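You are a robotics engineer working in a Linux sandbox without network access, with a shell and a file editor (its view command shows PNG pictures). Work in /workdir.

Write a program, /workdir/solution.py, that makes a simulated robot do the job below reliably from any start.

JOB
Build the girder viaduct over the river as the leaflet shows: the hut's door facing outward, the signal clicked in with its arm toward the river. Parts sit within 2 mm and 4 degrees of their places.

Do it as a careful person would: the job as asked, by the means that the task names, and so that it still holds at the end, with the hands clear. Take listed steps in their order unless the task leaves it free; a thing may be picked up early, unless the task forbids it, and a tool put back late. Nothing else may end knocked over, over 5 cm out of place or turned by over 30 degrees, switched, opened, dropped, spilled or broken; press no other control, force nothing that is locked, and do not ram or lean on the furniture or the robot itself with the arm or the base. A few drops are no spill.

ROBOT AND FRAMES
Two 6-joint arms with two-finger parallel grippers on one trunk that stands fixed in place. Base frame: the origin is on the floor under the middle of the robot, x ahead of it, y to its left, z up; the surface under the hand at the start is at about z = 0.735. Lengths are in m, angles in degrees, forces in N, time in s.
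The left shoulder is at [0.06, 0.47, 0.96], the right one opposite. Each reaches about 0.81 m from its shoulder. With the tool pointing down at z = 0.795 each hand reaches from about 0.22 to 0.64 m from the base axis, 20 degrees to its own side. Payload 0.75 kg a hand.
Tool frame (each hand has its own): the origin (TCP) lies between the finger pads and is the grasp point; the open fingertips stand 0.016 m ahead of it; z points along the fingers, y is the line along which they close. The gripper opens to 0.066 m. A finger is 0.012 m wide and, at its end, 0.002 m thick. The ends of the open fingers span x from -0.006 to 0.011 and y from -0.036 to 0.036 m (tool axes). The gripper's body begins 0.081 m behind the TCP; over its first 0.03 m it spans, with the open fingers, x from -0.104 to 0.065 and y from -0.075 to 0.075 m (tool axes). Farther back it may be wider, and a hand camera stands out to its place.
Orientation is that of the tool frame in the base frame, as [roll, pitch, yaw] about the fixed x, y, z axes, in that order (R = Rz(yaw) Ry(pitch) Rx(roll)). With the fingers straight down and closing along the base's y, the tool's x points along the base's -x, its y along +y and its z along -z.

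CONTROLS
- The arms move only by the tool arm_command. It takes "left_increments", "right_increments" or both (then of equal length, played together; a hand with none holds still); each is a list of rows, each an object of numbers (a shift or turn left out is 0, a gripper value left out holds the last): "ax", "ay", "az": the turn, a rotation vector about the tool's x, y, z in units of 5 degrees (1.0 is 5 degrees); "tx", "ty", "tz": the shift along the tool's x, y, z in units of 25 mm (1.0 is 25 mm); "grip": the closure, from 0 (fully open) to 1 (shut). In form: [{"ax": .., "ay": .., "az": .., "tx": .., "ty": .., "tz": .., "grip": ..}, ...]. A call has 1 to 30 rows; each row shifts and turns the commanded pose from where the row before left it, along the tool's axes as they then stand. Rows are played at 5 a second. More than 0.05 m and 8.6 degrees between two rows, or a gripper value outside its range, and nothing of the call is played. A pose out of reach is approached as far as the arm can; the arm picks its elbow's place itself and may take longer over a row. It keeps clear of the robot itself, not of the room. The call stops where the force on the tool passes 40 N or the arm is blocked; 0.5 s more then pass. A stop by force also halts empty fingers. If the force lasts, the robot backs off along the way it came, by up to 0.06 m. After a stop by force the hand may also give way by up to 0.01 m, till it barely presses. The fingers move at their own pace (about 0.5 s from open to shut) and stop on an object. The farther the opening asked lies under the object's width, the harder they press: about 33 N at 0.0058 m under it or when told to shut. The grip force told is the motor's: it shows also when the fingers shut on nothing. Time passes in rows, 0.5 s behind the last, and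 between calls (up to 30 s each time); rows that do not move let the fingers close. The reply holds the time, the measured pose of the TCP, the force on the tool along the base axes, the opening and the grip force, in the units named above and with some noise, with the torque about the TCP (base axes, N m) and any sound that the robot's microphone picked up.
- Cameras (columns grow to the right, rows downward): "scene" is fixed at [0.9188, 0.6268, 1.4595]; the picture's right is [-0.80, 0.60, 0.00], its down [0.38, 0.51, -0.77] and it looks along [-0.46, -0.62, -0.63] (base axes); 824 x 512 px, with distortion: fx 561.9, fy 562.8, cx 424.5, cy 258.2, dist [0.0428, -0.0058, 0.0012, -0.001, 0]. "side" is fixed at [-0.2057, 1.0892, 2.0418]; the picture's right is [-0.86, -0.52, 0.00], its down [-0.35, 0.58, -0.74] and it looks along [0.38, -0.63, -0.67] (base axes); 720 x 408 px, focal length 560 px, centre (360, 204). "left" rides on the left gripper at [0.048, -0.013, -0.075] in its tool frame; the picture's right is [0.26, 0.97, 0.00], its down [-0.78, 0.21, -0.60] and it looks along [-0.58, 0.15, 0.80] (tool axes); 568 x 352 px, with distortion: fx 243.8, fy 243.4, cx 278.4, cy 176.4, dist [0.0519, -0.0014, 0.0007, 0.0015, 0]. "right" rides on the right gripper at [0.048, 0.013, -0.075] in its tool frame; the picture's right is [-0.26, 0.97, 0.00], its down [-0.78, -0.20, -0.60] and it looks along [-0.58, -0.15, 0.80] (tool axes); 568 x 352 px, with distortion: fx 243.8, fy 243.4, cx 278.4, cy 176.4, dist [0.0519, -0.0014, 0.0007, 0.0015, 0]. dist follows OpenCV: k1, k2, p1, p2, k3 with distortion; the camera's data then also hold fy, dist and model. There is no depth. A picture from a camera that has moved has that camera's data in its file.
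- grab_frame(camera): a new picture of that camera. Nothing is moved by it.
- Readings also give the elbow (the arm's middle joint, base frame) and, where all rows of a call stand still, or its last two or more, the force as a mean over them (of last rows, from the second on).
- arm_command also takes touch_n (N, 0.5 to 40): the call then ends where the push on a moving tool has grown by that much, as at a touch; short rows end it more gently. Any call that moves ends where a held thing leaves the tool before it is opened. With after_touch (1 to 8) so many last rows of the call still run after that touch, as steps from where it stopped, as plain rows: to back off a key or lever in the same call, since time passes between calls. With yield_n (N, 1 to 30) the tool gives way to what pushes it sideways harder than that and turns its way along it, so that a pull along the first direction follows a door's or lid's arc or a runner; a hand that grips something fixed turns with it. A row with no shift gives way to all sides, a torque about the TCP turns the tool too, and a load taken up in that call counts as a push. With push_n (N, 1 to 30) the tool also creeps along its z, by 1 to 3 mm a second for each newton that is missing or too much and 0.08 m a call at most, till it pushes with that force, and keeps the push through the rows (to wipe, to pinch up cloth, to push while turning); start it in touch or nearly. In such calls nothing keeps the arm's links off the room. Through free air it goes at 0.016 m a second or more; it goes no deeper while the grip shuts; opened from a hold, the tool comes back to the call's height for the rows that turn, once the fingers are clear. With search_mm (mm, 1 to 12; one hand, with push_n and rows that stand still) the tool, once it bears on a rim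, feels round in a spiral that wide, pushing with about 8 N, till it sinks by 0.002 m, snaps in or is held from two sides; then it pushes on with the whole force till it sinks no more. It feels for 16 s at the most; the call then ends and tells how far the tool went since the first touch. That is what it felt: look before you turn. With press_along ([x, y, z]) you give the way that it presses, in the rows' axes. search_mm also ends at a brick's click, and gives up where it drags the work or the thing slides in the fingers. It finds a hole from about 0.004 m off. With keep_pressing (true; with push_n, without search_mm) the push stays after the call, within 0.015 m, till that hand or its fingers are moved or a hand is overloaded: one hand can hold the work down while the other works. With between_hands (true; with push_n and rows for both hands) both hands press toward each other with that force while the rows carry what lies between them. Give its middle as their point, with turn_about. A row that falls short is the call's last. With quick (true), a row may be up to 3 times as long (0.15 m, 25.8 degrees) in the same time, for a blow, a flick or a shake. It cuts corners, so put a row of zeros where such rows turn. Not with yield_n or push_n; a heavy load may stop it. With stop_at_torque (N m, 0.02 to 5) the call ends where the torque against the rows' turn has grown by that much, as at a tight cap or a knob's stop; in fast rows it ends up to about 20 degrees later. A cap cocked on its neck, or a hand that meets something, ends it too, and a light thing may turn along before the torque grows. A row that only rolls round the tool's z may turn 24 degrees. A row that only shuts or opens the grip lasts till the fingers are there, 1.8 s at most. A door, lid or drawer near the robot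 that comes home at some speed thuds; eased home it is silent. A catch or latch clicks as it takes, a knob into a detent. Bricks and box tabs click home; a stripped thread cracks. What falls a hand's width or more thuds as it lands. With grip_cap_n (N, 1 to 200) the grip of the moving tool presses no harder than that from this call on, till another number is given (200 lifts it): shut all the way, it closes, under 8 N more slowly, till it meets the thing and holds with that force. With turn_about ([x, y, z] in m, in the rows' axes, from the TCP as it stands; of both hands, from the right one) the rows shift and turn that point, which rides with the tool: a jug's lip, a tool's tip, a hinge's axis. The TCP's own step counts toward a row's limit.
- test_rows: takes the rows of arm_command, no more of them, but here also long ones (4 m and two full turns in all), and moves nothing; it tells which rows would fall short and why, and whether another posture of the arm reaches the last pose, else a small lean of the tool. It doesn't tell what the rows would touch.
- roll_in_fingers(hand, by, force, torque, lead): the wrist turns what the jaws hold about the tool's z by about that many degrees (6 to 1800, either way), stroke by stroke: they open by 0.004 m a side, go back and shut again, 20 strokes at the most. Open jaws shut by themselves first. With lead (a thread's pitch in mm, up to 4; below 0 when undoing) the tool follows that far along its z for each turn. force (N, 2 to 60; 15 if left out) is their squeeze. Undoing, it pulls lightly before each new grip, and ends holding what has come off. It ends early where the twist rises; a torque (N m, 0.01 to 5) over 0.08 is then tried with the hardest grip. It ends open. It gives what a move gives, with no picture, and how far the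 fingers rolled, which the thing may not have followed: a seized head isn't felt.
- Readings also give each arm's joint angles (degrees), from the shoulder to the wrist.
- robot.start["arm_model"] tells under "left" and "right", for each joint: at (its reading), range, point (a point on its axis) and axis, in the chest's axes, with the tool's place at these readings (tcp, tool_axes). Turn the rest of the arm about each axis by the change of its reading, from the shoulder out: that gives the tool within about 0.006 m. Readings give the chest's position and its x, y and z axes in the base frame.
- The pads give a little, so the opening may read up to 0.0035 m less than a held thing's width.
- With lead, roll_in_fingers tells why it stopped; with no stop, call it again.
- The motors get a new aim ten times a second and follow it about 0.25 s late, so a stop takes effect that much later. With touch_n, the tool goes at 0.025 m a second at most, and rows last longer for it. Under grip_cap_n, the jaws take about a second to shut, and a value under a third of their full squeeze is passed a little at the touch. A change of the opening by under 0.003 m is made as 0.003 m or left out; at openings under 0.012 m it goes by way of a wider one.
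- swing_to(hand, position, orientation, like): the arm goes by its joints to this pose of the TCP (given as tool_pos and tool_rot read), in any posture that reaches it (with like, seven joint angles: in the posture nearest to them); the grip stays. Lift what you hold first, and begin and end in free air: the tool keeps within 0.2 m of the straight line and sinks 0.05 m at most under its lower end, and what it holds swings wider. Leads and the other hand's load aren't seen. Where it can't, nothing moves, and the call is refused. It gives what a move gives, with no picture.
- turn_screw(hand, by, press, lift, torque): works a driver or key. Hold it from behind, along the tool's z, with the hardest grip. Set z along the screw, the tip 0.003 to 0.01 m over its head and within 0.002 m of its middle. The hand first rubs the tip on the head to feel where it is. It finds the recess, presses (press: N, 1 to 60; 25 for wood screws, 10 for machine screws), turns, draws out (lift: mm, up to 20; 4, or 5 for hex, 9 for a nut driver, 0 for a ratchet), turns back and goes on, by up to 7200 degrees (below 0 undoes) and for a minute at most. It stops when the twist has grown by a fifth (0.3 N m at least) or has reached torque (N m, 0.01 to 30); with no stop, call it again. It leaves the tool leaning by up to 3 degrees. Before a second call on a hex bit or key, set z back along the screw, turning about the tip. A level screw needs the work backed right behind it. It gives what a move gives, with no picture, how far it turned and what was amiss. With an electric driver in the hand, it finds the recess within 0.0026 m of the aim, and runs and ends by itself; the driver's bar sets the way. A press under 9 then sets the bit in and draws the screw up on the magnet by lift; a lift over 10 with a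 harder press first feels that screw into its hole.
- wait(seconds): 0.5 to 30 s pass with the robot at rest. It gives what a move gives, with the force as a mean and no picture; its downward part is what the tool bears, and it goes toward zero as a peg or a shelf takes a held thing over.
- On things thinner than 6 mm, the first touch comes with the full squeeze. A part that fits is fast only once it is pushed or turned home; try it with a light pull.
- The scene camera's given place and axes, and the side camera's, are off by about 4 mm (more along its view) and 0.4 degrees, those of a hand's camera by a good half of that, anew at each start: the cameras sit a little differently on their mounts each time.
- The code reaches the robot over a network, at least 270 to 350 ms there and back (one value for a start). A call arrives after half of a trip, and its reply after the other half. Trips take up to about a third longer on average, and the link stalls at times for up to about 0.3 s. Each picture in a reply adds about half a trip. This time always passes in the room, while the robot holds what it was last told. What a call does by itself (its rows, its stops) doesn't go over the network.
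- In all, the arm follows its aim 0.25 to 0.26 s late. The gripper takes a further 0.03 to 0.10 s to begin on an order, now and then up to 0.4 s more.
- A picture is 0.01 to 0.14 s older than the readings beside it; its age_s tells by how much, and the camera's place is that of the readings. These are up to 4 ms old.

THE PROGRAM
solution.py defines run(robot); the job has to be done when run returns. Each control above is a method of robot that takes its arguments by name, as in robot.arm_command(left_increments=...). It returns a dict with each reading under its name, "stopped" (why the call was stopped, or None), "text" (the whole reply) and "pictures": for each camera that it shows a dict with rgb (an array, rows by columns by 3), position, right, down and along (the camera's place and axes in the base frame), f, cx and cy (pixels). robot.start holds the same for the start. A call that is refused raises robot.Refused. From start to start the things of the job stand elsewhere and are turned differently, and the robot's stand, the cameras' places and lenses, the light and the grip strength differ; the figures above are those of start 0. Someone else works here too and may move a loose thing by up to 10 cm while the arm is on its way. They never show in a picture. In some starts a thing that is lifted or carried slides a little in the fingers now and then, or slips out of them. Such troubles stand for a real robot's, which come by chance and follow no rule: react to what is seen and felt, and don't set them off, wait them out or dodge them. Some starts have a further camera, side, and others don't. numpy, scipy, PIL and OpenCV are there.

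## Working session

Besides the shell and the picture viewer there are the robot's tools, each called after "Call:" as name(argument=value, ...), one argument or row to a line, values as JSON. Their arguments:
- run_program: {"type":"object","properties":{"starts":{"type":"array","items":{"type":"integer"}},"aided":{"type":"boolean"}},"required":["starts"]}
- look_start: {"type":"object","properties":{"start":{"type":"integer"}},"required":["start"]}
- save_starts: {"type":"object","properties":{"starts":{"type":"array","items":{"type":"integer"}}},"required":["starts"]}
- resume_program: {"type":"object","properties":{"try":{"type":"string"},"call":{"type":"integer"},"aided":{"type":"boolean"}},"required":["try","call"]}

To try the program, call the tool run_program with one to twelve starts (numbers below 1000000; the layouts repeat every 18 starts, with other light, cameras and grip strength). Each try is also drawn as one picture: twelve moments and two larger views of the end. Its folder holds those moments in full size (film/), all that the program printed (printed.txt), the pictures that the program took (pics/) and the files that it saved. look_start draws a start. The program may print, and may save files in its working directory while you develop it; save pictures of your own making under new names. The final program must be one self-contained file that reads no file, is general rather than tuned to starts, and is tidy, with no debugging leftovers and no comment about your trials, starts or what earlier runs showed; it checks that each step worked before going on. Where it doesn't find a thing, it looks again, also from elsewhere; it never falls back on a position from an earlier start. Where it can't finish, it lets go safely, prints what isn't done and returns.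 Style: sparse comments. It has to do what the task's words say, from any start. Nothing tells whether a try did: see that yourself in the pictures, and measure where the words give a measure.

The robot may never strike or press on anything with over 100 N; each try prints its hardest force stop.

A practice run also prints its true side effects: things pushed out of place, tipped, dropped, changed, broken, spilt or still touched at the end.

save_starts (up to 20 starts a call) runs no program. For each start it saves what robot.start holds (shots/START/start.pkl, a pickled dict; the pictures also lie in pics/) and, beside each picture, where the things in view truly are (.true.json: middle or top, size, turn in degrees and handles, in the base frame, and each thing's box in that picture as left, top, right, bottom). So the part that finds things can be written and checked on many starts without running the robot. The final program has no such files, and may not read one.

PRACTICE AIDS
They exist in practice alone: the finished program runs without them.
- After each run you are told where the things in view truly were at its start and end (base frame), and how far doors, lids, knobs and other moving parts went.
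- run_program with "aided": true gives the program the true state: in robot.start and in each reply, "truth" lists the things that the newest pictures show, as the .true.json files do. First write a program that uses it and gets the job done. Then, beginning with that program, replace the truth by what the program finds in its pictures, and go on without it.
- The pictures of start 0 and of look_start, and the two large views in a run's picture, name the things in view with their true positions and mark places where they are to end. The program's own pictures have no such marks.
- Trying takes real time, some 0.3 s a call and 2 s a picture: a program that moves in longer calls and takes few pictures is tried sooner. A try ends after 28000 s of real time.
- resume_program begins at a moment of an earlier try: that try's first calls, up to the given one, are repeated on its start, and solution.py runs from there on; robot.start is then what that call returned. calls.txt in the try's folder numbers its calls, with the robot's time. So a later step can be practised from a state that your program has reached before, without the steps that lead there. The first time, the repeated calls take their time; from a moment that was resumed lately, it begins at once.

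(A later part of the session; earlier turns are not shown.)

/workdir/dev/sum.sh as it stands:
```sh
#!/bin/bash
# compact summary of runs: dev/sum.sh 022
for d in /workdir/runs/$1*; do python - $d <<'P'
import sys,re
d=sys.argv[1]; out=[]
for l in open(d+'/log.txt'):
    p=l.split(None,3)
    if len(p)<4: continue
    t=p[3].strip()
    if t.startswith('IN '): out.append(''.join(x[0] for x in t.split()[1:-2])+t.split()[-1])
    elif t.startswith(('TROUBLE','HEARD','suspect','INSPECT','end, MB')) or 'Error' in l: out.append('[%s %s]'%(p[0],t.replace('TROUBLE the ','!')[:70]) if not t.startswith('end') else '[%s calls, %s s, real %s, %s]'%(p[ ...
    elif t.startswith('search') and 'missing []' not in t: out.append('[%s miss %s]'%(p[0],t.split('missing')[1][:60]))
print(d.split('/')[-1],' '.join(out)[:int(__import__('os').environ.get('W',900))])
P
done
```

```bash
cd /workdir; cat src/i_rig.py; W=1500 dev/sum.sh 022
```

```text
# ---------------------------------------------------------------- moving and looking

ROW = ("tx", "ty", "tz", "ax", "ay", "az")
PARKED = np.array([0, -25, 100, 0, 80, 0]) * DEG


class Trouble(Exception):
    """A step could not be done as planned."""


def eased(count):
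    return (1 - np.cos(np.pi * np.arange(1, count + 1) / count)) / 2


def pace(a, b):
    """Rows needed between two postures at a moderate speed."""
    T = forward(a + (b - a) * np.linspace(0, 1, 5)[:, None])
    length = np.linalg.norm(np.diff(T[:, :3, 3], axis=0), axis=1).max()
    angle = np.linalg.norm(logm(np.swapaxes(T[:-1, :3, :3], 1, 2) @ T[1:, :3, :3]), axis=1).max()
    return int(max(4 * length / 18, 4 * angle / (4 * DEG), np.abs(b - a).max() / (6 * DEG))) + 2


def joined(postures):
    return np.concatenate([a + (b - a) * eased(pace(a, b))[:, None] for a, b in zip(postures, postures[1:])])


class Rig:
    """Drives the arms and takes the pictures, keeping the world's estimate up to date."""

    def __init__(self, robot):
        self.robot, self.world = robot, World(robot.start)
        self.arms = self.world.arms
        self.lenses = {hand: View(robot.start["pictures"][hand]) for hand in HANDS}
        self.spotter, self.snapped = None, False
        self.clock = 0
        self.clutter = self.fixtures = np.full(CELLS, TABLE, np.float32)
        self.fixtures[:int(170 / CELL)] = 850  # the robot's own stand
        for arm in self.arms.values():
            stamp(self.fixtures, COLUMN, frame(None, arm.shoulder))

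    def other(self, arm):
        return self.arms[HANDS[arm.hand == "left"]]

    def terrain(self, without=(), extra=()):
        return Terrain(self.clutter, self.world.still_life(without) + list(extra))

    def read(self, reply):
        self.world.read(reply)
        self.clock = reply.get("clock", self.clock)
        heard = str(reply.get("heard"))
        self.snapped = (self.snapped or "snap" in heard or "click" in heard) and "pop" not in heard
        LOG("HEARD", reply["heard"]) if reply.get("heard") else None  #dev
        for arm in self.arms.values():
            if arm.held and arm.width < arm.gripped / 2:
                kind = arm.held.kind
                self.world.lose(arm.held)
                raise Trouble("the %s slipped out of the %s hand" % (kind, arm.hand))

    def command(self, arm, aims, grip=None):
        """Plays these joint aims, one to a row."""
        for first in range(0, len(aims), 30):
            poses = forward(np.r_[[arm.aim], aims[first:first + 30]])
            rows = [dict(zip(ROW, np.r_[D[:3, 3] / 25, logm(D[:3, :3]) / (5 * DEG)].tolist()))
                    for D in inv(poses[:-1]) @ poses[1:]]
            if grip is not None:
                rows[0]["grip"] = float(np.clip(1 - grip / OPEN, 0, 1))
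            try:
                reply = self.robot.arm_command(**{arm.hand + "_increments": rows})
            except self.robot.Refused as refusal:
                raise Trouble("the %s arm refuses: %s" % (arm.hand, refusal))
            why = reply["stopped"] or ("out of reach" if "out of reach" in reply["text"] else None)
            LOG("STOP", arm.hand, why, reply["text"].split("\n")[-1][:150]) if why else None  #dev
            try:
                self.read(reply)
            finally:
                arm.aim, arm.arrival = aims[first:first + 30][-1], arm.joints
                if why:
                    arm.aim, arm.drag = arm.joints, -SAG / STICTION
            if why:
                self.world.jolt()
                raise Trouble("the %s arm stopped: %s" % (arm.hand, why))

    def aims_for(self, arm, postures):
        """Aims that lead through these postures, making up for the friction of each joint that turns back."""
        if arm.free:
            arm.aim = arm.arrival + SAG + STICTION * arm.drag
        aims, arm.free = [], True
        for step, q in zip(np.diff(np.r_[[arm.joints], postures], axis=0), postures):
            arm.drag = np.clip(arm.drag + np.clip(step / (0.03 * DEG), -1, 1), -1, 1)
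            aims.append(q + SAG + STICTION * arm.drag)
        return np.array(aims)

    def follow(self, arm, postures, grip=None):
        self.command(arm, self.aims_for(arm, postures), grip)

    def blocked(self, arm, postures, terrain, shape, extra):
        """For each posture, whether the arm comes nearer to something than the margins, raised by extra, allow."""
        _, fore, _, tool = arm.frames(postures)
        extra = np.broadcast_to(extra, len(postures))[:, None]
        bad = terrain.room(tool, shape[0], shape[1] + extra) < 0
        axis = np.linspace(0, FORE, 6)[:, None] * (1, 0, 0)
        bad |= terrain.room(fore, axis, np.full(6, 5)) < 0
        if arm.held:  # keep it over the table, in case it should fall
            bad |= (apply(inv(self.world.board.pose), tool[:, :3, 3])[:, 1] < -205) & (extra[:, 0] > 2)
        other = self.other(arm)
        theirs = other.solids() + ([(other.held.model, other.held.pose)] if other.held else [])
        theirs = np.concatenate([apply(T, model.solids) for model, T in theirs])
        theirs = np.r_[theirs, theirs - other.dip * UP] if other.dip else theirs
        mine = np.concatenate([apply(tool, shape[0][::5]), apply(fore, axis)], 1)
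        near = ((mine > theirs.min((0, 1)) - 70) & (mine < theirs.max((0, 1)) + 70)).all(2)
        slack = np.full(near.shape, -1e9)
        slack[near] = depth_in(theirs, mine[near])
        slack[:, -6:] += 35
        return bad | (slack.max(1) > -3 - 9 * extra[:, 0])

    def route(self, arm, goal, terrain, shape):
        """The postures of a short way to the goal that keeps well clear of things, and more closely near its ends."""
        ends = arm.pose(np.array([arm.joints, goal]))

        def clear(a, b, most):
            q = a + (b - a) * np.linspace(0, 1, 3 * pace(a, b))[:, None]
            away = np.linalg.norm(arm.pose(q)[:, None, :3, 3] - ends[:, :3, 3], axis=2).min(1)
            extra = np.minimum(np.searchsorted((14, 30, 55), away), most)
            return not self.blocked(arm, q[away > 5], terrain, shape, extra[away > 5]).any()

        def exits(q, T, most):
            inward = unit((arm.base.local[:3, 3] - T[:3, 3]) * (1, 1, 0))
            moves = [h * UP + d * inward - b * T[:3, 2] for h in (0, 25, 55, 100, 160, 240)
                     for d, b in ((0, 0), (0, 45), (70, 0), (160, 0))][1:]
            postures = np.clip(arm.solve(np.array([shifted(T, m) for m in moves])), LOWEST, HIGHEST)
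            return [q] + [p for p in postures if clear(q, p, most)]

        for most in (3, 2, 1, 0):
            if clear(arm.joints, goal, most):
                return [arm.joints, goal]
            pairs = list(itertools.product(exits(arm.joints, ends[0], most), exits(goal, ends[1], most)))
            ways = np.array([(arm.joints, a, b, goal) for a, b in pairs])
            lengths = np.linalg.norm(np.diff(arm.pose(ways)[..., :3, 3], axis=1), axis=2).sum(1)
            for way in ways[np.argsort(lengths)]:
                if clear(way[1], way[2], most):
                    return [q for k, q in enumerate(way) if k == 0 or (q != way[k - 1]).any()]
        return None

    def back_off(self, arm, distance):
        T = arm.pose()
        way = distance * (UP if arm.held else unit(0.3 * UP - T[:3, 2]))
        postures = arm.solve(np.array([shifted(T, way * t) for t in eased(2 + int(distance / 5))]))
        self.follow(arm, np.clip(postures, np.minimum(LOWEST, arm.joints), np.maximum(HIGHEST, arm.joints)))

    def travel(self, arm, goal, terrain=None, grip=None):
        terrain = terrain or self.terrain()
        shape = probe(arm.hand, arm.width if grip is None else grip, arm.held and (arm.held.kind, arm.held.local))
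        way = self.route(arm, goal, terrain, shape)
        if not way and self.blocked(arm, arm.joints[None], terrain, shape, 1)[0]:
            self.back_off(arm, 35)
            way = self.route(arm, goal, terrain, shape)
        if not way:
            raise Trouble("no free way for the %s arm" % arm.hand)
        self.follow(arm, joined(way), grip)

    def park(self, arm):
        if arm is self.spotter:
            self.spotter = None
        if np.abs(arm.joints - PARKED).max() > 8 * DEG:
            self.travel(arm, PARKED)

    def picture(self, camera):
        reply = self.robot.grab_frame(camera=camera)
        self.read(reply)
        return View(reply["pictures"][camera])

    def look(self, camera, focus=None):
        view = self.picture(camera)
        before = inv(focus.arm.pose() if focus.arm else self.world.river.pose) @ focus.pose if focus else None  #dev
        view.camera, view.share = camera, self.world.observe(view, camera, focus)
        LOG("look", camera, view.share, *((focus.kind, focus.support, "moved", degs(offset(before, inv(focus.arm.pose() if focus.arm else self.world.river.pose) @ focus.pose))) if focus else ()), [(b.kind, round(float(b.support), 2)) for b in self.world.parts if b.local is not None and b.support is not None and b.support < 0.42] or "")  #dev
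        SHOW(self.world, view)  #dev
        view.arms = self.world.moving(camera)
        view.joints = self.arms[camera].joints if camera in HANDS else None
        return view

    def restate(self, view):
        """Brings an older picture's pose up to what is now known of its camera and arm."""
        camera, old = self.world.cameras[view.camera], view.pose
        view.pose = camera.arm.pose(view.joints) @ camera.local if camera.arm else camera.pose
        if camera.arm:
            view.arms = [(model, view.pose @ inv(old) @ T) for model, T in view.arms]

    def viewpoints(self, arm, focus, distance, elevations, terrain, extra=3):
        """Free postures in which the hand's camera has the focus in the half of its picture that the fingers leave clear."""
        turn, dip, spin = np.array(list(itertools.product(range(0, 360, 20), elevations, range(0, 360, 30)))).T * DEG
        R = rot(2, turn) @ rot(1, np.pi / 2 + dip) @ rot(2, spin)
        q = arm.solve(frame(R @ rot(0, -15 * DEG), focus - distance * R[:, :, 2]) @ inv(arm.camera.local))
        q = q[(leeway(q) > 4 * DEG) & (np.abs(q[:, 3]) < 100 * DEG)]
        return q[~self.blocked(arm, q, terrain, probe(arm.hand, arm.width), extra)] if len(q) else q

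    def sightlines(self, arm, postures, points):
        """For each posture and point: pixels to the millimetre, zero if out of sight, and the direction of the look."""
        cameras = arm.pose(postures) @ arm.camera.local
        local = apply(inv(cameras), points)
        x, y = np.moveaxis(local[..., :2] / np.maximum(local[..., 2:], 1), -1, 0)
        shown = (np.abs(x) < 1) & (np.abs(y) < 0.62) & ((y < -0.08) | (np.abs(x) > 0.62))
        lines = points - cameras[:, None, :3, 3]
        return shown * 244 / np.linalg.norm(lines, axis=2), unit(lines)

    def vantages(self, arm, body, terrain):
        """Postures for a look at this part, each with the doubt that would be left after it."""
        world, view = self.world, self.lenses[arm.hand]
        focus = apply(body.pose, body.model.middle[None] * (1, 1, 0.6))[0]
        postures = np.concatenate([self.viewpoints(arm, focus, distance, (20, 35, 55), terrain) for distance in (150, 210, 280)])
        A = world.relative(body, world.river)
        known = np.linalg.inv(4 * A @ world.P @ A.T + spread(0.1, 0.1))
        scenery, options = world.still_life() + world.moving(arm.hand), []
        for q in postures[world.rng.permutation(len(postures))[:50]]:
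            view.pose = arm.pose(q) @ arm.camera.local
            edges = Edges(Stage(view, scenery), body.model, body.pose)
            if edges.contrast.sum() > 2 * ENOUGH:
                J = edges.jacobian
                left = np.linalg.inv(known + J.T @ (J * edges.precision(0.7 * edges.contrast, 0.8)[:, None]))
                options.append((np.diag(left) @ (1, 1, 1, 900, 900, 900) * (1 + 0.05 * np.abs(q - arm.joints).sum()), arm, q))
        return options

    def go_and_see(self, arms, body):
        """Takes one of these hands to where it sees this part well; gives that arm, if any can."""
        terrain = self.terrain()
        options = [option for arm in arms for option in self.vantages(arm, body, terrain)]
        for _, arm, q in sorted(options, key=lambda option: option[0])[:4]:
            if self.route(arm, q, terrain, probe(arm.hand, arm.width)):
                self.travel(arm, q, terrain)
                return arm
        return None
022_start0 [42 miss  ['tall pier', 'short deck', 'signal'] [('short deck', 0.58)] tp5 lp5 a11 [TypeError: supported between instances of 'NoneType' and 'float'] [357 calls, 826 s, real 1354, MB 492 cpu 103.]
022_start1 [39 miss  ['low pier', 'abutment', 'short girder', 'hut'] []] tp4 lp4 [136 suspect tall pier 0 0] [148 !right arm stopped: stopped in row 3 (right hand): the force on the to] a2 [194 !abutment is not where it was] a1 lg4 [327 !long girder has turned in the fingers] [346 !long girder has turned in the fingers] lg4 sg4 sg3 sg5 sg1 ld5 sd1 sd3 h1 [855 HEARD snap] s2 [874 INSPECT [1.0, 0.1, 0.2, 0.1, 0.5, 1.0, 0.6, 0.7, 0.4, 0.4, 0.3, 0.5, 0] [876 calls, 1962 s, real 2833, MB 467 cpu 198.]
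022_start11 [40 miss  ['hut'] []] tp2 lp3 [114 !abutment slipped out of the right hand] a4 a9 lg3 lg2 sg5 sg1 sg1 [535 !abutment under the short girder has been disturbed] [538 !abutment under the short girder has been disturbed] [541 !abutment under the short girder has been disturbed] [568 suspect tall pier 0 0] [774 !short girder does not go in] [991 !short girder does not go in] sg4 [1031 suspect tall pier 0 0] [1036 suspect long girder 5 0] ld1 [if T0[0] > LIMIT[0]: raise SystemError("dev time limit")] [SystemError: limit] [1205 calls, 2398 s, real 3606, MB 499 cpu 263.]
022_start12 [40 miss  ['abutment', 'signal'] [('signal', 0.7), ('abutment', 0.6)]] tp4 [95 !tall pier does not sit right] tp5 lp2 a1 a6 lg7 [407 suspect tall pier 0 0] tp4 lg2 lg2 sg1 [572 suspect tall pier 0 0] tp5 [716 !tall pier under the long girder has been disturbed] [719 !tall pier under the long girder has been disturbed] [722 !tall pier under the long girder has been disturbed] [746 suspect tall pier 0 0] lg6 [816 suspect tall pier 0 0] [983 !long girder does not go in] [1034 !tall pier under the long girder has been disturbed] [1039 !tall pier under the long girder has been disturbed] [1063 suspect tall pier 0 1] [1068 suspect long girder 4 0] lg1 sg3 [if T0[0] > LIMIT[0]: raise SystemError("dev time limit")] [SystemError: limit] [1163 calls, 2622 s, real 3606, MB 511 cpu 258.]
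022_start2 [39 miss  ['signal'] [('signal', 0.7)]] tp5 lp1 a1 a11 lg4 lg4 sg1 sg4 sg3 [503 suspect long girder 4 0] sg10 ld1 sd2 sd3 h1 [814 HEARD snap] s2 [833 INSPECT [0.5, 0.3, 0.2, 0.1, 0.2, 0.5, 0.4, 0.5, 0.5, 0.5, 0.1, 0.5, 0] [835 calls, 1867 s, real 2334, MB 520 cpu 168.]
022_start4 [40 miss  ['abutment', 'hut'] []] [40 miss  ['abutment'] [('abutment', 0.54)]] tp7 lp10 a1 a2 lg8 lg2 sg1 sg4 sg11 sg3 ld1 sd3 sd3 h1 [838 HEARD snap] s1 [857 INSPECT [0.9, 0.7, 0.3, 0.3, 0.6, 0.5, 0.5, 0.4, 0.5, 0.4, 0.3, 0.4, 0] [859 calls, 1853 s, real 2300, MB 530 cpu 179.]
022_start5 [41 miss  ['low pier'] []] tp1 lp1 a1 a5 lg5 lg3 sg5 sg1 sg6 sg1 ld1 sd2 sd1 h1 [670 HEARD snap] s1 [691 INSPECT [0.7, 0.4, 0.2, 0.2, 0.5, 0.6, 0.5, 0.5, 0.7, 0.4, 0.4, 0.5, 0] [693 calls, 1527 s, real 2293, MB 455 cpu 147.]
022_start6 [40 miss  ['low pier', 'abutment'] []] tp3 lp1 a1 [141 !abutment is not where it was] a3 lg5 lg1 sg4 sg2 sg4 [442 suspect long girder 4 0] [447 suspect short girder 6 0] sg8 [573 suspect tall pier 0 0] tp4 lg2 [724 !left arm stopped: stopped in row 1 (left hand): the force on the tool] [727 !long girder has moved] [729 !long girder is not where it was] [743 miss  ['long girder'] [('long girder', 0.59)]] [743 miss  ['long girder'] [('long girder', 0.6)]] [768 suspect low pier 1 0] lg5 sg1 [874 suspect long deck None 5] sg1 sg5 ld1 [995 !short deck has moved] [1000 !short deck has moved] [1015 !short deck has moved] [if T0[0] > LIMIT[0]: raise SystemError("dev time limit")] [SystemError: limit] [1180 calls, 2586 s, real 3600, MB 501 cpu 266.]
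022_start7 [42 miss  ['abutment'] []] tp1 lp11 a5 a1 lg2 lg2 sg2 sg4 [424 suspect tall pier 0 0] sg2 [462 suspect abutment 3 0] sg9 [604 !long deck slipped out of the left hand] ld1 sd1 sd1 h1 [917 !signal does not go in] [1072 !signal does not go in] [1152 HEARD snap] s10 [1173 INSPECT [0.3, 0.4, 0.1, 0.4, 0.5, 0.8, 0.7, 0.9, 0.2, 0.5, 0.4, 0.5, 0] [1175 calls, 2342 s, real 3408, MB 547 cpu 231.]
022_start9 [39 miss  ['hut'] []] tp2 lp8 a6 a8 [471 !long girder does not go in] lg13 lg4 [666 !tall pier under the short girder has been disturbed] sg1 [684 suspect tall pier 0 0] sg3 sg19 [940 suspect tall pier 0 0] sg12 sg1 sg2 ld1 sd2 sd1 h1 [1356 HEARD snap] s1 [if T0[0] > LIMIT[0]: raise SystemError("dev time limit")] [SystemError: limit] [1368 calls, 2670 s, real 3602, MB 494 cpu 236.]
```

```bash
cd /workdir; cat src/d_parts.py | sed -n 1,189p; cat src/f_arm.py
```

```text
# ---------------------------------------------------------------- the kit

MAT, TABLE = 744.0, 735.0
SIDES = (-1, 1)
GAUGE = 14  # girders, slots and pin holes lie this far from the middle line
POCKETS = {  # middle, rim height and size, in the river scene's frame
    "hut": ((-158, -47, 36), (30.5, 20.5)), "near abutment": ((-158, 0, 36), (38.5, 52.5)),
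    "tall pier": ((-62, 0, 10), (22.5, 46.5)), "low pier": ((62, 0, 26), (22.5, 46.5)),
    "signal": ((158, -47, 36), (14.5, 14.5)), "far abutment": ((158, 0, 36), (38.5, 52.5)),
}
POCKET_DEPTH = 6
HOLDER = (-240, -65, 0)  # the signal's, on the board


def river_scene():
    profile = [(-186, 36), (-128, 36), (-92, 10), (14, 10), (42, 26), (90, 26), (128, 36), (186, 36)]
    pieces = [(box(372, 124, (0, 4)), "black")]
    for (x0, z0), (x1, z1) in zip(profile, profile[1:]):
        skin, y = "water" if z0 == z1 == 10 else "grass", -62
        for (u, v, _), (length, width) in POCKETS.values():
            if x0 < u < x1:
                xs, ys = about(u, length), about(v, width)
                pieces += [(box((x0, x1), (y, ys[0]), (4, z0)), skin), (box((x0, xs[0]), ys, (4, z0)), skin),
                           (box((xs[1], x1), ys, (4, z0)), skin),
                           (box(xs, ys, (3, z0 - POCKET_DEPTH + 0.1)), "mud" if skin == "water" else "plaster")]
                y = ys[1]
        rest = box((x0, x1), (y, 62), (4, z0))
        rest[5::2, 2] = z1
        pieces.append((rest, skin))
    for x, y, z, r in ((-166, 52, 36, 6.5), (-112, 50, 24, 6), (-120, -47, 30, 5), (30, -50, 19, 5.5),
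                       (108, 52, 31, 7), (150, 50, 36, 6.5)):
        pieces.append((loft(about(x, 2.2 * r), about(y, 2.2 * r), z - 3, about(x, 1.3 * r), about(y, 1.3 * r), z + 1.5 * r),
                       "bush", False))
    return pieces


def rim(x, y, length, width, height):
    return [piece for s in SIDES for piece in (
        (box(about(x, length + 7), about(y + s * (width / 2 + 1.75), 3.5), (0, height)), "wood"),
        (box(about(x + s * (length / 2 + 1.75), 3.5), about(y, width), (0, height)), "wood"))]


def baseboard():
    """The mat with its holders and cleats, in the river scene's frame."""
    pieces = [(box(760, (-205, 315), (TABLE - MAT, -1)), "wood"), (box(752, (-201, 311), (-1, 0)), "mat")]
    for x, length in ((-140, 87), (0, 122), (140, 87)):
        pieces += rim(x, -160, length + 2.4, 10.4, 4) + rim(x, -112, length + 2.4, 10.4, 4)
    for s in SIDES:
        pieces += [(box(224, about(s * 66.5, 8), (0, 5)), "wood"), (box(about(s * 190.5, 8), 68, (0, 5)), "wood")]
    return pieces + rim(*HOLDER[:2], 16.4, 16.4, 6)


def leaflet():
    return [(loft(420, (116, 119), 0, 420, (281, 284), 246), "card"),
            (loft(330, (119, 290), 0, 330, (281, 290), 240), "card")]


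def pier(height):
    seat = height - 6
    pieces = [(box(21.8, 45.8, (0, 9)), "stone"), (loft(20.6, 44.6, 9, 18.4, 42.4, seat - 5), "stone"),
              (box(28, 52, (seat - 5, seat)), "cap"), (box(28, 19, (seat, height)), "cap")]
    for s in SIDES:
        pieces += [(box(28, (s * 18.5, s * 26), (seat, height)), "cap"),
                   (box(1.2, about(s * GAUGE, 9), (seat, height - 1)), "cap")]
    return pieces


def abutment():
    """Its step faces along x."""
    pieces = [(box(38, 52, (0, 40)), "stone"), (box((-19, 7), 52, (40, 66)), "stone"), (box((7, 19), 19, (40, 46)), "stone")]
    for s in SIDES:
        pieces += [(box((7, 19), (s * 18.5, s * 26), (40, 46)), "stone"), (box((-19, 7), (s * 21, s * 26), (66, 72)), "cap"),
                   (box(about(4 * s - 6, 3), 30, (66, 67.3)), "sleeper"),
                   (box((-19, 7), about(s * 8.75, 1), (67.3, 69.5)), "rail", False)]
    return pieces


def girder(length, paint):
    return [(box(length, 8, (0, 20)), paint), (box(2.8, 2.8, (20, 26)), paint)]


def deck(length, sleepers):
    pieces = [(box(length, 40, (0, 6)), "ballast")]
    for s in SIDES:
        pieces += [(box(length, (s * 20, s * 22), (0, 12)), "iron"), (box(4.8, about(s * GAUGE, 4.8), (-0.05, 6.05)), "black"),
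                   (box(length, about(s * 8.75, 1), (7.2, 9.5)), "rail", False)]
    return pieces + [(box(about(8.0 * (k - (sleepers - 1) / 2), 3), 30, (6, 7.2)), "sleeper") for k in range(sleepers)]


def hut():
    """Its door faces along -y."""
    return [(box(30, 20, (0, 30)), "brick"), (loft(32, 22, 30, 32, 0.05, 38), "slate"),
            (box(about(10, 4), about(3, 4), (33, 43)), "brick"), (box((-11, -2), (-10.3, -10), (6, 27.5)), "door"),
            (box((2.7, 12.3), (-10.3, -10), (15, 26.4)), "white"), (box((3.9, 11.1), (-10.4, -10), (16.2, 25.2)), "slate", False)]


def signal():
    """Its arm points along -x."""
    return [(box(14, 14, (0, 26)), "black"), (loft(5, 5, 26, 3.6, 3.6, 108), "white"),
            (loft(3.2, 3.2, 108, 0.2, 0.2, 118), "black"), (box((-22.3, 7), (-3.5, -2), (96, 102)), "red"),
            (box((-18.2, -15), (-3.6, -1.9), (95.9, 102.1)), "white")]


def finger(side):
    """One finger of a shut gripper, in the tool's frame."""
    def section(z):
        t = (16 - z) / 58
        return -1.6 - 21.6 * t, 8.4 + 11.6 * t, (side * 6.24 * t, side * (3.5 + 17 * t))

    tip, fork, waist, root = (section(z) for z in (16, -6, -42, -54))
    solids = [loft(fork[:2], fork[2], -6, tip[:2], tip[2], 16),
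              loft((waist[0], -13.7), waist[2], -42, (fork[0], 3.1), fork[2], -6),
              loft((10, waist[1]), waist[2], -42, (3.1, fork[1]), fork[2], -6),
              loft((root[0], -19), root[2], -54, (waist[0], -13.7), waist[2], -42),
              loft((15, 29), (side * 6, side * 25), -50, (10, 21.5), (side * 5.5, side * 21.5), -41),
              box((19, 29), (side * 6.5, side * 25.5), (-58, -50)), box((-28, 22), (side * 7, side * 26), (-81, -54))]
    return [(solid, "finger", k < 3) for k, solid in enumerate(solids)]


def palm(side):
    """The gripper behind its fingers, in the tool's frame: rail, motor, camera and camera bracket."""
    return [(solid, "finger", False) for solid in (
        box((-28, 22), 152, (-105, -81)), box((-26, 26), 50, (-222, -105)),
        box((43, 66), about(-13 * side, 24), (-97, -69)), loft((-98, -26), 46, -150, (-105, -66), 46, -94))]


def link(length, thickness):
    return Model([(box((-25, length + 25), thickness, thickness), "finger", False)])


MODELS = {kind: Model(pieces) for kind, pieces in {
    "river scene": river_scene(), "tall pier": pier(72), "low pier": pier(56), "abutment": abutment(),
    "long girder": girder(122, "red"), "short girder": girder(87, "blue"), "long deck": deck(123, 14),
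    "short deck": deck(87, 10), "hut": hut(), "signal": signal()}.items()}
MODELS.update(board=Model(baseboard(), 3), leaflet=Model(leaflet(), 5))
KIT = {"tall pier": 1, "low pier": 1, "abutment": 2, "long girder": 2, "short girder": 4, "long deck": 1,
       "short deck": 2, "hut": 1, "signal": 1}
TWINS = {kind: frame(rot(2, [0] if kind in ("abutment", "hut", "signal") else [0, np.pi])) for kind in KIT}
HOLDS = {  # the axis along which the fingers close, the width there, and the points to pinch
    "abutment": [(1, 52, [(-6, 0, 56), (-6, 0, 44), (-8, 0, 30), (8, 0, 33), (0, 0, 16)]),
                 (0, 26, [(-6, y, 56) for y in (-13, 0, 13)]), (0, 38, [(0, y, z) for y in (-15, 15) for z in (16, 30)])],
    "hut": [(0, 30, [(0, 0, 21), (0, 0, 10)]), (1, 20, [(x, 0, z) for x in (-7, 0, 7) for z in (10, 21)])],
    "signal": [(axis, width, [(0, 0, z) for z in zs]) for axis in (0, 1) for width, zs in ((14, [17]), (4.5, [40, 60, 82]))],
}
for name, top in (("tall pier", 72), ("low pier", 56)):
    HOLDS[name] = [(0, 28, [(0, 0, top - 7)]), (1, 52, [(0, 0, top - 6.5)]), (1, 43.8, [(0, 0, 18)]),
                   (0, 19.5, [(0, y, z) for y in (-11, 11) for z in (18, top - 26)])]
for name, xs in (("long", (-50, -36, -24, -12, 0, 12, 24, 36, 50)), ("short", (-33, -22, -11, 0, 11, 22, 33))):
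    HOLDS[name + " girder"] = [(1, 8, [(x, 0, 11) for x in xs]), (2, 20, [(x, 0, 10) for x in xs if abs(x) > 20])]
    HOLDS[name + " deck"] = [(1, 44, [(x, 0, 5.5) for x in xs])]
LEAFLET = [(kind, frame(rot(2, turn * DEG), place)) for kind, place, turn in [
    ("tall pier", (-62, 0, 4), 0), ("low pier", (62, 0, 20), 0), ("abutment", (-158, 0, 30), 0), ("abutment", (158, 0, 30), 180),
    *[("long girder", (0, v, 70), 0) for v in (GAUGE, -GAUGE)],
    *[("short girder", (u, v, 70), 0) for u in (-106.8, 106.8) for v in (GAUGE, -GAUGE)],
    ("long deck", (0, 0, 90), 0), ("short deck", (-106.8, 0, 90), 0), ("short deck", (106.8, 0, 90), 0),
    ("hut", (-158, -47, 30), 0), ("signal", (158, -47, 30), 0)]]
BEARERS = {4: (0, 1), 5: (0, 1), 6: (0, 2), 7: (0, 2), 8: (1, 3), 9: (1, 3), 10: (4, 5), 11: (6, 7), 12: (8, 9)}  # by step
FINGERS = {s: Model(finger(s)) for s in SIDES}
PALMS = {"left": Model(palm(1)), "right": Model(palm(-1))}
UPPER_ARM, FOREARM = link(306, 70), link(300, 56)
COLUMN = Model([(box(150, 150, (-130, 40)), "finger", False)])


def filling(model):
    points = np.random.default_rng(0).uniform(model.low, model.high, (6000, 3))
    return points[model.inside(points) >= 0]


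def resting_poses(kind):
    """The ways in which a part can lie, upright first, each with its centre over the origin and its angle of tipping."""
    centre = FILLING[kind].mean(0)
    corners = MODELS[kind].solids[MODELS[kind].material != MATERIALS.index("black") if "deck" in kind else ...].reshape(-1, 3)
    rests, downs = [], []
    for down in sorted(ConvexHull(corners).equations[:, :3], key=lambda n: n[2]):
        R = Rotation.align_vectors([-UP], [down])[0].as_matrix()
        points = (corners - centre) @ R.T
        height = -points[:, 2].min()
        sole = ConvexHull(points[points[:, 2] < 0.05 - height, :2], qhull_options="QJ")
        tipping = np.arctan2(-sole.equations[:, 2].max(), height)
        if tipping > 3 * DEG and all(down @ known < 0.99 for known in downs):
            downs += list(TWINS[kind][:, :3, :3] @ down)
            rests.append((frame(R, height * UP - R @ centre), tipping))
    return rests


FILLING = {kind: filling(MODELS[kind]) for kind in KIT}
RESTS = {kind: resting_poses(kind) for kind in KIT}


# ---------------------------------------------------------------- arms

ELBOW, FORE, REACH = np.array([60.0, 0.0, 300.0]), 300.0, 199.7  # shoulder to elbow, to wrist, to the TCP
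UPPER = np.linalg.norm(ELBOW)
KINK = np.arctan2(ELBOW[0], ELBOW[2])
LOWEST = np.array([-100, -60, 14, -150, 15, -171]) * DEG  # clear of the stops and of the singular postures
HIGHEST = np.array([100, 68.5, 152, 150, 122, 171]) * DEG
OPEN = 66.0
PINCH = np.array([3.4, 0, 15.0])  # where the fingers bear on a part, in the tool's frame
STICTION = np.array([0.15, 0.7, 0.3, 0.3, 0.3, 0.3]) * DEG  # how far a joint trails its command
SAG = np.array([0, -0.35, 0, 0, 0, 0]) * DEG
STIFFNESS = np.array([60, 260, 160, 25, 85, 25]) * 1000  # N mm to the radian


def chain(q):
    """Frames of the upper arm, the forearm, the wrist and the tool, seen from the shoulder."""
    upper = rot(2, q[..., 0]) @ rot(1, q[..., 1])
    fore = upper @ rot(1, q[..., 2] - np.pi / 2)
    wrist = fore @ rot(0, q[..., 3])
    tool = wrist @ rot(1, q[..., 4]) @ rot(0, q[..., 5]) @ rot(1, np.pi / 2)
    elbow = upper @ ELBOW
    centre = elbow + FORE * fore[..., 0]
    return (frame(upper @ rot(1, KINK - np.pi / 2)), frame(fore, elbow), frame(wrist, centre),
            frame(tool, centre + REACH * tool[..., 2]))


def forward(q):
    return chain(q)[3]


def inverse(T):
    """Joint angles for tool poses seen from the shoulder; beyond its reach the elbow comes out straight."""
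    w = T[..., :3, 3] - REACH * T[..., :3, 2]
    d = np.clip(np.linalg.norm(w, axis=-1), 20, UPPER + FORE - 1e-6)
    waist = np.arctan2(w[..., 1], w[..., 0])
    lean = np.arctan2(np.hypot(w[..., 0], w[..., 1]), w[..., 2])
    shoulder = lean - np.arccos((UPPER ** 2 + d * d - FORE ** 2) / (2 * UPPER * d)) - KINK
    elbow = np.pi + KINK - np.arccos((UPPER ** 2 + FORE ** 2 - d * d) / (2 * UPPER * FORE))
    M = np.swapaxes(rot(2, waist) @ rot(1, shoulder + elbow - np.pi / 2), -1, -2) @ T[..., :3, :3] @ rot(1, -np.pi / 2)
    return np.stack([waist, shoulder, elbow, np.arctan2(M[..., 1, 0], -M[..., 2, 0]),
                     np.arccos(np.clip(M[..., 0, 0], -1, 1)), np.arctan2(M[..., 0, 1], M[..., 0, 2])], -1)


def leeway(q):
    """How far the joints are from the ends of their useful ranges; the elbow counts from 12 degrees short of straight."""
    low = np.maximum(LOWEST, [-9, -9, KINK + 12 * DEG, -9, -9, -9])
    return np.minimum(q - low, HIGHEST - q).min(-1)


class Rigid:
    """An estimated pose: in the base frame, or in the tool frame of the arm that carries it."""

    def __init__(self, local=None, arm=None):
        self.local, self.arm, self.slot = local, arm, None

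    @property
    def pose(self):
        return self.arm.pose() @ self.local if self.arm else self.local


class Arm:
    """What an arm's motors read, what they were told, and how the true arm differs from that."""

    def __init__(self, hand, start):
        self.hand = hand
        self.shoulder = 1000 * (np.array(start["chest position"]) + start["arm_model"][hand]["point"][1])
        self.base = Rigid(frame(None, self.shoulder))
        self.bias, self.slack = np.zeros((2, 6))
        self.slot = self.held = self.gripped = None
        self.free = True  # not pressed off its aim by a touch
        self.dip = 0  # how far it is about to go down, which the other arm has to allow for
        self.read(start)
        self.aim = self.arrival = self.joints  # arrival: as the last move ended, before the joints crept on
        self.drag = np.zeros(6)  # the friction that each joint has taken up, from -1 to 1
        self.mount = inv(shifted(forward(self.joints), self.shoulder)) @ given_pose(start["pictures"][hand])
        self.camera = Rigid(self.mount, self)

    def read(self, reply):
        if self.hand in reply.get("pictures", ()) and self.slot:
            told = given_pose(reply["pictures"][self.hand]) @ inv(self.mount)
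            self.joints = inverse(shifted(told, -self.shoulder))
        if self.hand + "_tool_rot" not in reply:
            return
        R = Rotation.from_euler("xyz", reply[self.hand + "_tool_rot"], degrees=True).as_matrix()
        self.joints = inverse(frame(R, 1000 * np.array(reply[self.hand + "_tool_pos"]) - self.shoulder))
        self.width = 1000 * reply[self.hand + "_width"]
        self.force = np.array(reply[self.hand + "_contact_force"])

    def frames(self, q=None):
        return [self.base.local @ T for T in chain((self.joints if q is None else q) + self.bias + self.slack)]

    def pose(self, q=None):
        return self.frames(q)[3]

    def solve(self, T):
        return inverse(inv(self.base.local) @ T) - self.bias - self.slack

    def jacobian(self):
        upper, fore, wrist, tool = self.frames()
        axes = np.array([self.base.local[:3, 2], upper[:3, 1], fore[:3, 1], fore[:3, 0], wrist[:3, 1], tool[:3, 2]])
        pivots = np.array([T[:3, 3] for T in (upper, upper, fore, wrist, wrist, wrist)])
        return np.r_[np.cross(axes, tool[:3, 3] - pivots).T, axes.T]

    def solids(self, own_view=False):
        upper, fore, _, tool = self.frames()
        posed = [(FINGERS[s], tool @ frame(None, (0, s * self.width / 2, 0))) for s in SIDES]
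        return posed if own_view else posed + [(PALMS[self.hand], tool), (FOREARM, fore), (UPPER_ARM, upper)]
```

```bash
cd /workdir; cat src/e_view.py; awk '$1>=60 && $1<=150' runs/022_start12/log.txt | grep -v "^ *[0-9]* *[0-9]* *[0-9]*        " | cut -c1-190 | head -70
```

```text
# ---------------------------------------------------------------- pictures and edges

BINS = 8
CHANNELS = np.array([[0.3, 0.5, 0.2], [0.9, -0.9, 0.0], [-0.3, -0.3, 0.6]], np.float32)


def given_pose(picture):
    return frame(squared(np.c_[picture["right"], picture["down"], picture["along"]]),
                 np.array(picture["position"]) * 1000)


class View:
    """An undistorted picture with the pose of its camera."""

    def __init__(self, picture, pose=None):
        rgb = np.asarray(picture["rgb"])
        self.pose = given_pose(picture) if pose is None else pose
        self.f = picture["f"]
        self.centre = np.array([picture["cx"], picture["cy"]]) - 0.5
        self.size = np.array(rgb.shape[1::-1])
        given = np.array([[self.f, 0, self.centre[0]], [0, picture.get("fy", self.f), self.centre[1]], [0, 0, 1]])
        ideal = given.copy()
        ideal[1, 1] = self.f
        u, v = cv2.initUndistortRectifyMap(given, np.array(picture.get("dist", np.zeros(5)), float), None, ideal,
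                                           tuple(map(int, self.size)), cv2.CV_32FC1)
        self.rgb = cv2.remap(rgb.astype(np.float32), u, v, cv2.INTER_CUBIC, borderMode=cv2.BORDER_REPLICATE)
        self.valid = (u > 3) & (u < self.size[0] - 4) & (v > 4) & (v < self.size[1] - 4)
        self.grain = np.median(np.linalg.norm((self.rgb[::4, 2::2] - self.rgb[::4, :-2:2]) @ CHANNELS.T, axis=2))
        self.distances, self.maps = None, {}

    def rays(self, pixels):
        return np.c_[(pixels - self.centre) / self.f, np.ones(len(pixels))]

    def project(self, points):
        local = (points - self.pose[:3, 3]) @ self.pose[:3, :3]
        depth = local[..., 2]
        return local[..., :2] / np.maximum(depth, 1e-3)[..., None] * self.f + self.centre, depth

    def index(self, pixels):
        """Rows and columns of these pixels, kept within the picture."""
        return (np.clip(pixels[..., 1] + 0.5, 0, self.size[1] - 1).astype(int),
                np.clip(pixels[..., 0] + 0.5, 0, self.size[0] - 1).astype(int))

    def shows(self, pixels):
        return self.valid[self.index(pixels)]

    def colours(self, pixels):
        flat = pixels.reshape(len(pixels), -1, 2).astype(np.float32)
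        return cv2.remap(self.rgb, flat, None, cv2.INTER_LINEAR,
                         borderMode=cv2.BORDER_REPLICATE).reshape(pixels.shape[:-1] + (3,))

    def edge_map(self, width):
        """For each direction, how near each pixel is to an edge, less what clutter gives by chance."""
        if self.distances is None:
            smooth = cv2.GaussianBlur(self.rgb, (0, 0), 0.7) @ CHANNELS.T
            gain = 110 / (cv2.GaussianBlur(smooth[..., 0], (0, 0), 2) + 25)[..., None]
            gx, gy = (cv2.Sobel(smooth, cv2.CV_32F, *d) * gain for d in ((1, 0), (0, 1)))
            angle = 0.5 * np.arctan2(2 * (gx * gy).sum(2), (gx * gx - gy * gy).sum(2))
            size = np.sqrt((gx * gx + gy * gy).sum(2))
            edge = cv2.Canny((size * np.cos(angle)).astype(np.int16), (size * np.sin(angle)).astype(np.int16),
                             20, 42, L2gradient=True) > 0
            edge &= self.valid
            turn = angle / np.pi * BINS
            self.distances = np.array([8 * cv2.distanceTransform(
                (~(edge & (np.abs((turn - k + BINS / 2) % BINS - BINS / 2) < 0.95))).astype(np.uint8), cv2.DIST_L2, 3)
                for k in range(BINS)]).clip(0, 255).astype(np.uint8)
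        if width not in self.maps:
            near = np.float32(100 * np.exp(-0.5 * (np.arange(256) / 8 / width) ** 2))[self.distances]
            span = int(6 * width + 9)
            self.maps[width] = np.array([np.rint(m - 0.7 * cv2.blur(m, (span, span))) for m in near], np.int8) * self.valid
        return self.maps[width]


class Edges:
    """The points on a posed model's edges that a view should show."""

    def __init__(self, stage, model, T, gap=3.5):
        view = self.view = stage.view
        X = apply(T, model.points)
        pixel, depth = view.project(X)
        tangent = view.project(X + 0.05 * model.along @ T[:3, :3].T)[0] - pixel
        scale = np.linalg.norm(tangent, axis=1) / 0.05 + 1e-6
        stride = np.ceil(gap / (scale * model.step)).astype(int)
        k = np.nonzero((depth > 20) & view.shows(pixel) & (model.rank % stride == stride // 2)
                       & (model.to_end * scale > 1.2))[0]
        normal = unit(tangent[k] @ [[0, 1], [-1, 0]])
        taps = pixel[k] + np.array([0, -0.9, 0.9, -2.4, 2.4])[:, None, None] * normal
        hit, solid, side = stage.cast(taps.reshape(-1, 2))
        hit, tones = hit.reshape(5, -1), stage.tones(solid, side).reshape(5, -1, 3)
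        known = solid.reshape(5, -1) >= 0
        clear = (hit[0] > depth[k] - 0.4) & (hit[1:].min(0) > depth[k] * 0.955 - 2)
        clean = (np.abs(tones[1] - tones[3]).max(1) < 0.03) & (np.abs(tones[2] - tones[4]).max(1) < 0.03)
        face = np.where(solid >= 0, solid * 6 + side, -1).reshape(5, -1)
        crease = (face[1] != face[2])
        ok = clear & crease
        k = self.index = k[ok]
        self.points, self.pixel, self.normal, self.depth = X[k], pixel[k], normal[ok], depth[k]
        self.line = model.line[k]
        self.step = (tones[2] - tones[1])[ok]
        self.known = (known[1] & known[2])[ok]
        self.clean = clean[ok]
        self.contrast = np.where(self.known, np.clip(np.linalg.norm(self.step * (1, 2, 2), axis=1) / 0.3, 0.3, 1), 0.7)
        self.bin = np.round(np.arctan2(self.normal[:, 1], self.normal[:, 0]) / np.pi * BINS).astype(int) % BINS
        slope = np.c_[self.normal, -(self.normal * (self.pixel - view.centre)).sum(1) / view.f]
        pull = slope * (view.f / self.depth)[:, None] @ view.pose[:3, :3].T
        self.jacobian = np.c_[pull, np.cross(self.points - T[:3, 3], pull)]

    def __len__(self):
        return len(self.index)

    def measure(self, reach):
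        """Finds up to three likely edges across each point: their offsets in pixels, and their credit."""
        self.found, self.credit = np.zeros((2, len(self), 3))
        if not len(self):
            return self
        s = np.arange(-reach - 2, reach + 2.1, 0.5)
        across = self.pixel[:, None] + s[:, None] * self.normal[:, None]
        tangent = self.normal[:, None] @ [[0, 1], [-1, 0]]
        profile = sum(self.view.colours(across + a * tangent) for a in (-1.2, 0, 1.2)) / 3
        slope = (profile[:, 3:-1] + 0.7 * profile[:, 4:] - profile[:, 1:-3] - 0.7 * profile[:, :-4]) @ CHANNELS.T
        size = np.linalg.norm(slope, axis=2)
        before, at, after = size[:, 1:-3], size[:, 2:-2], size[:, 3:-1]
        where = s[4:-4] + 0.25 * (before - after) / np.minimum(before + after - 2 * at, -1e-6)
        tone = tone_of(profile)
        step = tone[:, 7:-1] - tone[:, 1:-7]
        strength = (at / np.hypot(0.05 * (profile[:, 4:-4].mean(2) + 25), 2.2 * self.view.grain)) ** 3
        wanted = 0.8 * self.step[:, None]
        slack = np.array([0.25, 0.06, 0.07]) + 0.45 * np.abs(wanted) + 0.1 * np.abs(step[..., :1])
        agree = np.where(self.known[:, None], np.exp(-0.3 * (((step - wanted) / slack) ** 2).sum(2)), 0.6)
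        credit = (at >= before) * (at > after) * strength / (1 + strength) * (0.08 + 0.92 * agree)
        credit *= self.view.shows(across[:, 4:-4])
        best = np.argsort(-credit, 1)[:, :3]
        self.credit = np.take_along_axis(credit, best, 1)
        self.found = np.take_along_axis(where, best, 1) * (self.credit > 0)
        return self

    def match(self, shift, width):
        """Weight and mean offset of the found edges, given how far each point is thought to have moved."""
        odds = self.credit * np.exp(-0.5 * ((self.found - shift[:, None]) / width) ** 2)
        total = odds.sum(1)
        return total / (total + 0.15), (odds * self.found).sum(1) / (total + 1e-12)

    def precision(self, weight, width):
        """Weights for a least-squares fit; the points of one edge share their errors."""
        count = np.bincount(self.line, weight, 1)[self.line]
        shared = 0.12 ** 2 + (0.08 * self.view.f / self.depth) ** 2 + np.where(self.clean, 0, 0.3 ** 2)
        return weight / (0.3 * width ** 2 + 0.05 + 0.5 * count * shared)

    def information(self, shift, width):
        weight, target = self.match(shift, width)
        return self.precision(weight, width), target

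    def support(self, shift=None, width=0.8):
        """The share of the expected edges that is there."""
        weight = self.match(np.zeros(len(self)) if shift is None else shift, width)[0]
        return weight @ self.contrast / (self.contrast.sum() + 2)


def sweep(groups, origin, cov, rng, count=700):
    """Random search for the nudge about origin that best lays edge points on the pictures' edges."""
    root = np.linalg.cholesky(cov + 1e-12 * np.eye(6))
    sets, wander = [], []
    for e in groups:
        if len(e):
            k = rng.permutation(len(e))[:max(8, int(330 * len(e) / sum(map(len, groups))))]
            arm = e.points[k] - origin
            moved = e.points[k] + 0.01 * (root.T[:, None, :3] + np.cross(root.T[:, None, 3:], arm))
            slope = ((e.view.project(moved)[0] - e.pixel[k]) / 0.01).reshape(6, -1).astype(np.float32)
            sets.append((e, k, slope))
            wander.append(slope)
    wander = np.concatenate(wander, 1)
    metric = 2 * wander @ wander.T / wander.shape[1]
    mass = sum(e.contrast[k].sum() for e, k, _ in sets)
    tries = rng.standard_normal((3 * count, 6)) * 1.2
    tries[0] = 0
    widths = [w for w in (6, 6, 3, 3) if np.trace(metric) > 1.5 * w * w] + [1.5, 1.5, 1.5]
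    for n, width in enumerate(widths):
        score = -0.002 * (tries ** 2).sum(1)
        for e, k, slope in sets:
            rows, cols = e.view.index(e.pixel[k].astype(np.float32) + (tries.astype(np.float32) @ slope).reshape(len(tries), -1, 2))
            score += e.view.edge_map(width)[e.bin[k], rows, cols] @ e.contrast[k] / (100 * mass)
        order = np.argsort(-score)[:250]
        peaks = [order[0]]
        for i in order:
            d = tries[peaks] - tries[i]
            if len(peaks) < 14 and np.einsum("ni,ij,nj->n", d, metric, d).min() > (0.9 * width) ** 2:
                peaks.append(i)
        if n == len(widths) - 1:
            return tries[peaks] @ root.T, score[peaks]
        jitter = np.linalg.cholesky(np.linalg.inv(1.5 * np.eye(6) + metric / (0.55 * width) ** 2))
        parents = np.array(peaks)[(rng.random(count) ** 2 * len(peaks)).astype(int)]
        tries = np.r_[tries[peaks], tries[parents] + rng.standard_normal((count, 6)) @ jitter.T * rng.uniform(0.3, 1.2, (count, 1))]
  64   221  444 look left 0.8 tall pier 0.69 moved 0.0 0.1 0.0 -0.1 0.0 0.0 
  64   221  444    top 1.2 -0.4 19.2 0.1 -0.3 0.2
  73   245  476 look left 0.8 tall pier 0.68 moved 0.3 -0.1 -0.0 0.0 0.3 0.0 
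  74   245  479 look right 0.76 tall pier 0.72 moved 0.0 0.1 -0.0 -0.1 0.0 0.0 
  74   245  479    top 2.5 -3.2 24.3 -0.0 -0.5 -0.3
  79   253  489 look left 0.8 tall pier 0.69 moved 0.2 -0.1 -0.2 0.1 0.1 -0.1 
  80   253  493 look right 0.76 tall pier 0.78 moved -0.0 0.0 0.0 -0.0 -0.0 -0.0 
  80   253  493    proud 4.77 0.2 -0.0 4.7 0.4 0.1 -0.2
  82   256  498 look left 0.8 tall pier 0.7 moved -0.1 0.0 0.0 -0.0 -0.1 0.0 
  83   256  501 look right 0.76 tall pier 0.75 moved 0.0 0.2 -0.0 -0.1 -0.0 -0.0 
  83   256  502    proud 3.67 0.5 -0.1 3.6 0.5 -0.1 0.1
  85   259  507 look left 0.8 tall pier 0.69 moved 0.4 -0.1 -0.0 0.1 0.3 0.0 
  86   259  513 look right 0.76 tall pier 0.76 moved -0.2 0.2 -0.1 -0.2 -0.1 -0.1 
  86   259  513    proud 0.16 0.4 0.1 0.1 0.4 -0.1 0.1
  86   259  513 IN tall pier after 4
  91   278  530 look left 0.79 tall pier 0.74 moved -0.1 1.7 -0.5 1.2 0.3 0.1 
  93   283  535 look left 0.77 tall pier 0.76 moved -1.1 1.6 -0.8 -0.7 0.2 -0.1 
  95   289  541 look left 0.76 tall pier 0.73 moved 0.9 -1.2 0.2 0.6 0.4 -0.3 
  95   289  541 TROUBLE the tall pier does not sit right
  95   289  541 PLAN [0] tall pier  l w28 c[0, 0, 65] > lean 0 tilt 10 lee 19 gap 7 cost 0.2
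  97   293  546 look left 0.78 tall pier 0.76 moved -0.4 -0.0 -0.0 0.1 -0.1 0.3 
 102   303  553 shut 27.3 28.0 [0.2 1.1 1.4]
 104   305  559 look left 0.8 tall pier 0.69 moved -3.6 -1.9 -0.3 1.7 -3.5 -0.1 
 104   305  559 PLAN [0] tall pier  l w27 c[0, 1, 62] > lean 0 tilt 7 lee 15 gap 7 cost 0.1
 106   307  563 look left 0.8 tall pier 0.69 moved 0.9 -0.4 -0.3 0.3 0.7 0.0 
 107   311  566    top 1.0 -2.0 15.9 0.3 -0.4 -0.4
 113   319  576 look left 0.8 tall pier 0.7 moved -1.5 0.7 0.4 -0.5 -1.1 0.0 
 113   319  576    top 3.4 -2.3 19.6 0.5 -1.6 -0.1
 114   322  580    top -1.4 -1.5 18.5 -0.0 -0.0 0.2
 120   330  592 look left 0.8 tall pier 0.7 moved 1.7 -0.5 -0.5 0.4 1.3 -0.0 
 120   330  592    top -4.5 -1.1 16.9 0.0 1.6 0.0
 121   334  597    top 1.2 -3.0 23.2 -0.4 -0.5 0.0
 126   339  604 look left 0.79 tall pier 0.7 moved -2.0 0.9 0.7 -0.7 -1.5 0.2 
 126   339  604    proud 5.45 2.5 1.2 4.7 0.5 -1.5 -0.0
 131   359  631 look left 0.8 tall pier 0.7 moved 0.3 -0.3 -0.1 0.2 0.2 -0.1 
 132   359  633 look right 0.75 tall pier 0.73 moved 0.2 0.2 -0.3 -0.1 0.1 0.0 
 132   359  633    top 1.1 -2.3 24.0 -0.0 -0.4 0.2
 137   366  642 look left 0.78 tall pier 0.7 moved 1.7 0.5 -0.1 -0.5 1.6 0.0 
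 138   366  645 look right 0.76 tall pier 0.75 moved 0.2 0.1 -0.2 -0.1 0.1 -0.0 
 138   366  646    proud 5.57 -0.6 0.9 5.2 0.3 0.8 0.3
 140   371  652 look left 0.8 tall pier 0.68 moved 1.0 -0.6 -0.1 0.5 0.8 -0.0 
 141   371  654 look right 0.75 tall pier 0.69 moved 0.0 0.1 -0.1 -0.1 0.0 -0.0 
 141   371  654    top 0.9 -3.5 23.7 -0.4 0.2 -0.1
 146   378  662 look left 0.79 tall pier 0.71 moved 0.5 -0.1 0.0 0.1 0.4 -0.0 
 147   378  665 look right 0.76 tall pier 0.75 moved -0.0 -0.0 0.1 0.0 -0.0 -0.0 
 147   378  666    proud 3.45 -0.5 0.2 3.2 -0.5 0.4 0.0
 149   381  670 look left 0.8 tall pier 0.69 moved -1.5 0.5 0.3 -0.4 -1.1 0.2 
 150   381  674 look right 0.75 tall pier 0.75 moved 0.2 0.2 -0.1 -0.1 0.1 -0.0 
 150   381  674    proud 1.34 0.9 0.9 1.1 -0.0 -0.7 0.0
 150   381  674 IN tall pier after 5
```

```bash
cd /workdir; cat dev/ov.py; python dev/ov.py 022_start12 0,0,1136,704 0.7 2 86 91 93 95
```

```text
import sys,cv2,numpy as np
# ov.py run x0,y0,x1,y1 scale cols n...
d=sys.argv[1]; x0,y0,x1,y1=map(int,sys.argv[2].split(',')); s=float(sys.argv[3]); cols=int(sys.argv[4]); ims=[]
for n in sys.argv[5:]:
    im=cv2.imread('/workdir/runs/%s/o%04d.jpg'%(d,int(n)))[y0:y1,x0:x1]; im=cv2.resize(im,None,fx=s,fy=s,interpolation=cv2.INTER_AREA if s<1 else cv2.INTER_CUBIC)
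    cv2.putText(im,n,(4,16),0,.55,(0,255,255),1); ims.append(im)
while len(ims)%cols: ims.append(0*ims[0])
cv2.imwrite('/tmp/v.png',np.vstack([np.hstack(ims[i:i+cols]) for i in range(0,len(ims),cols)]))
```

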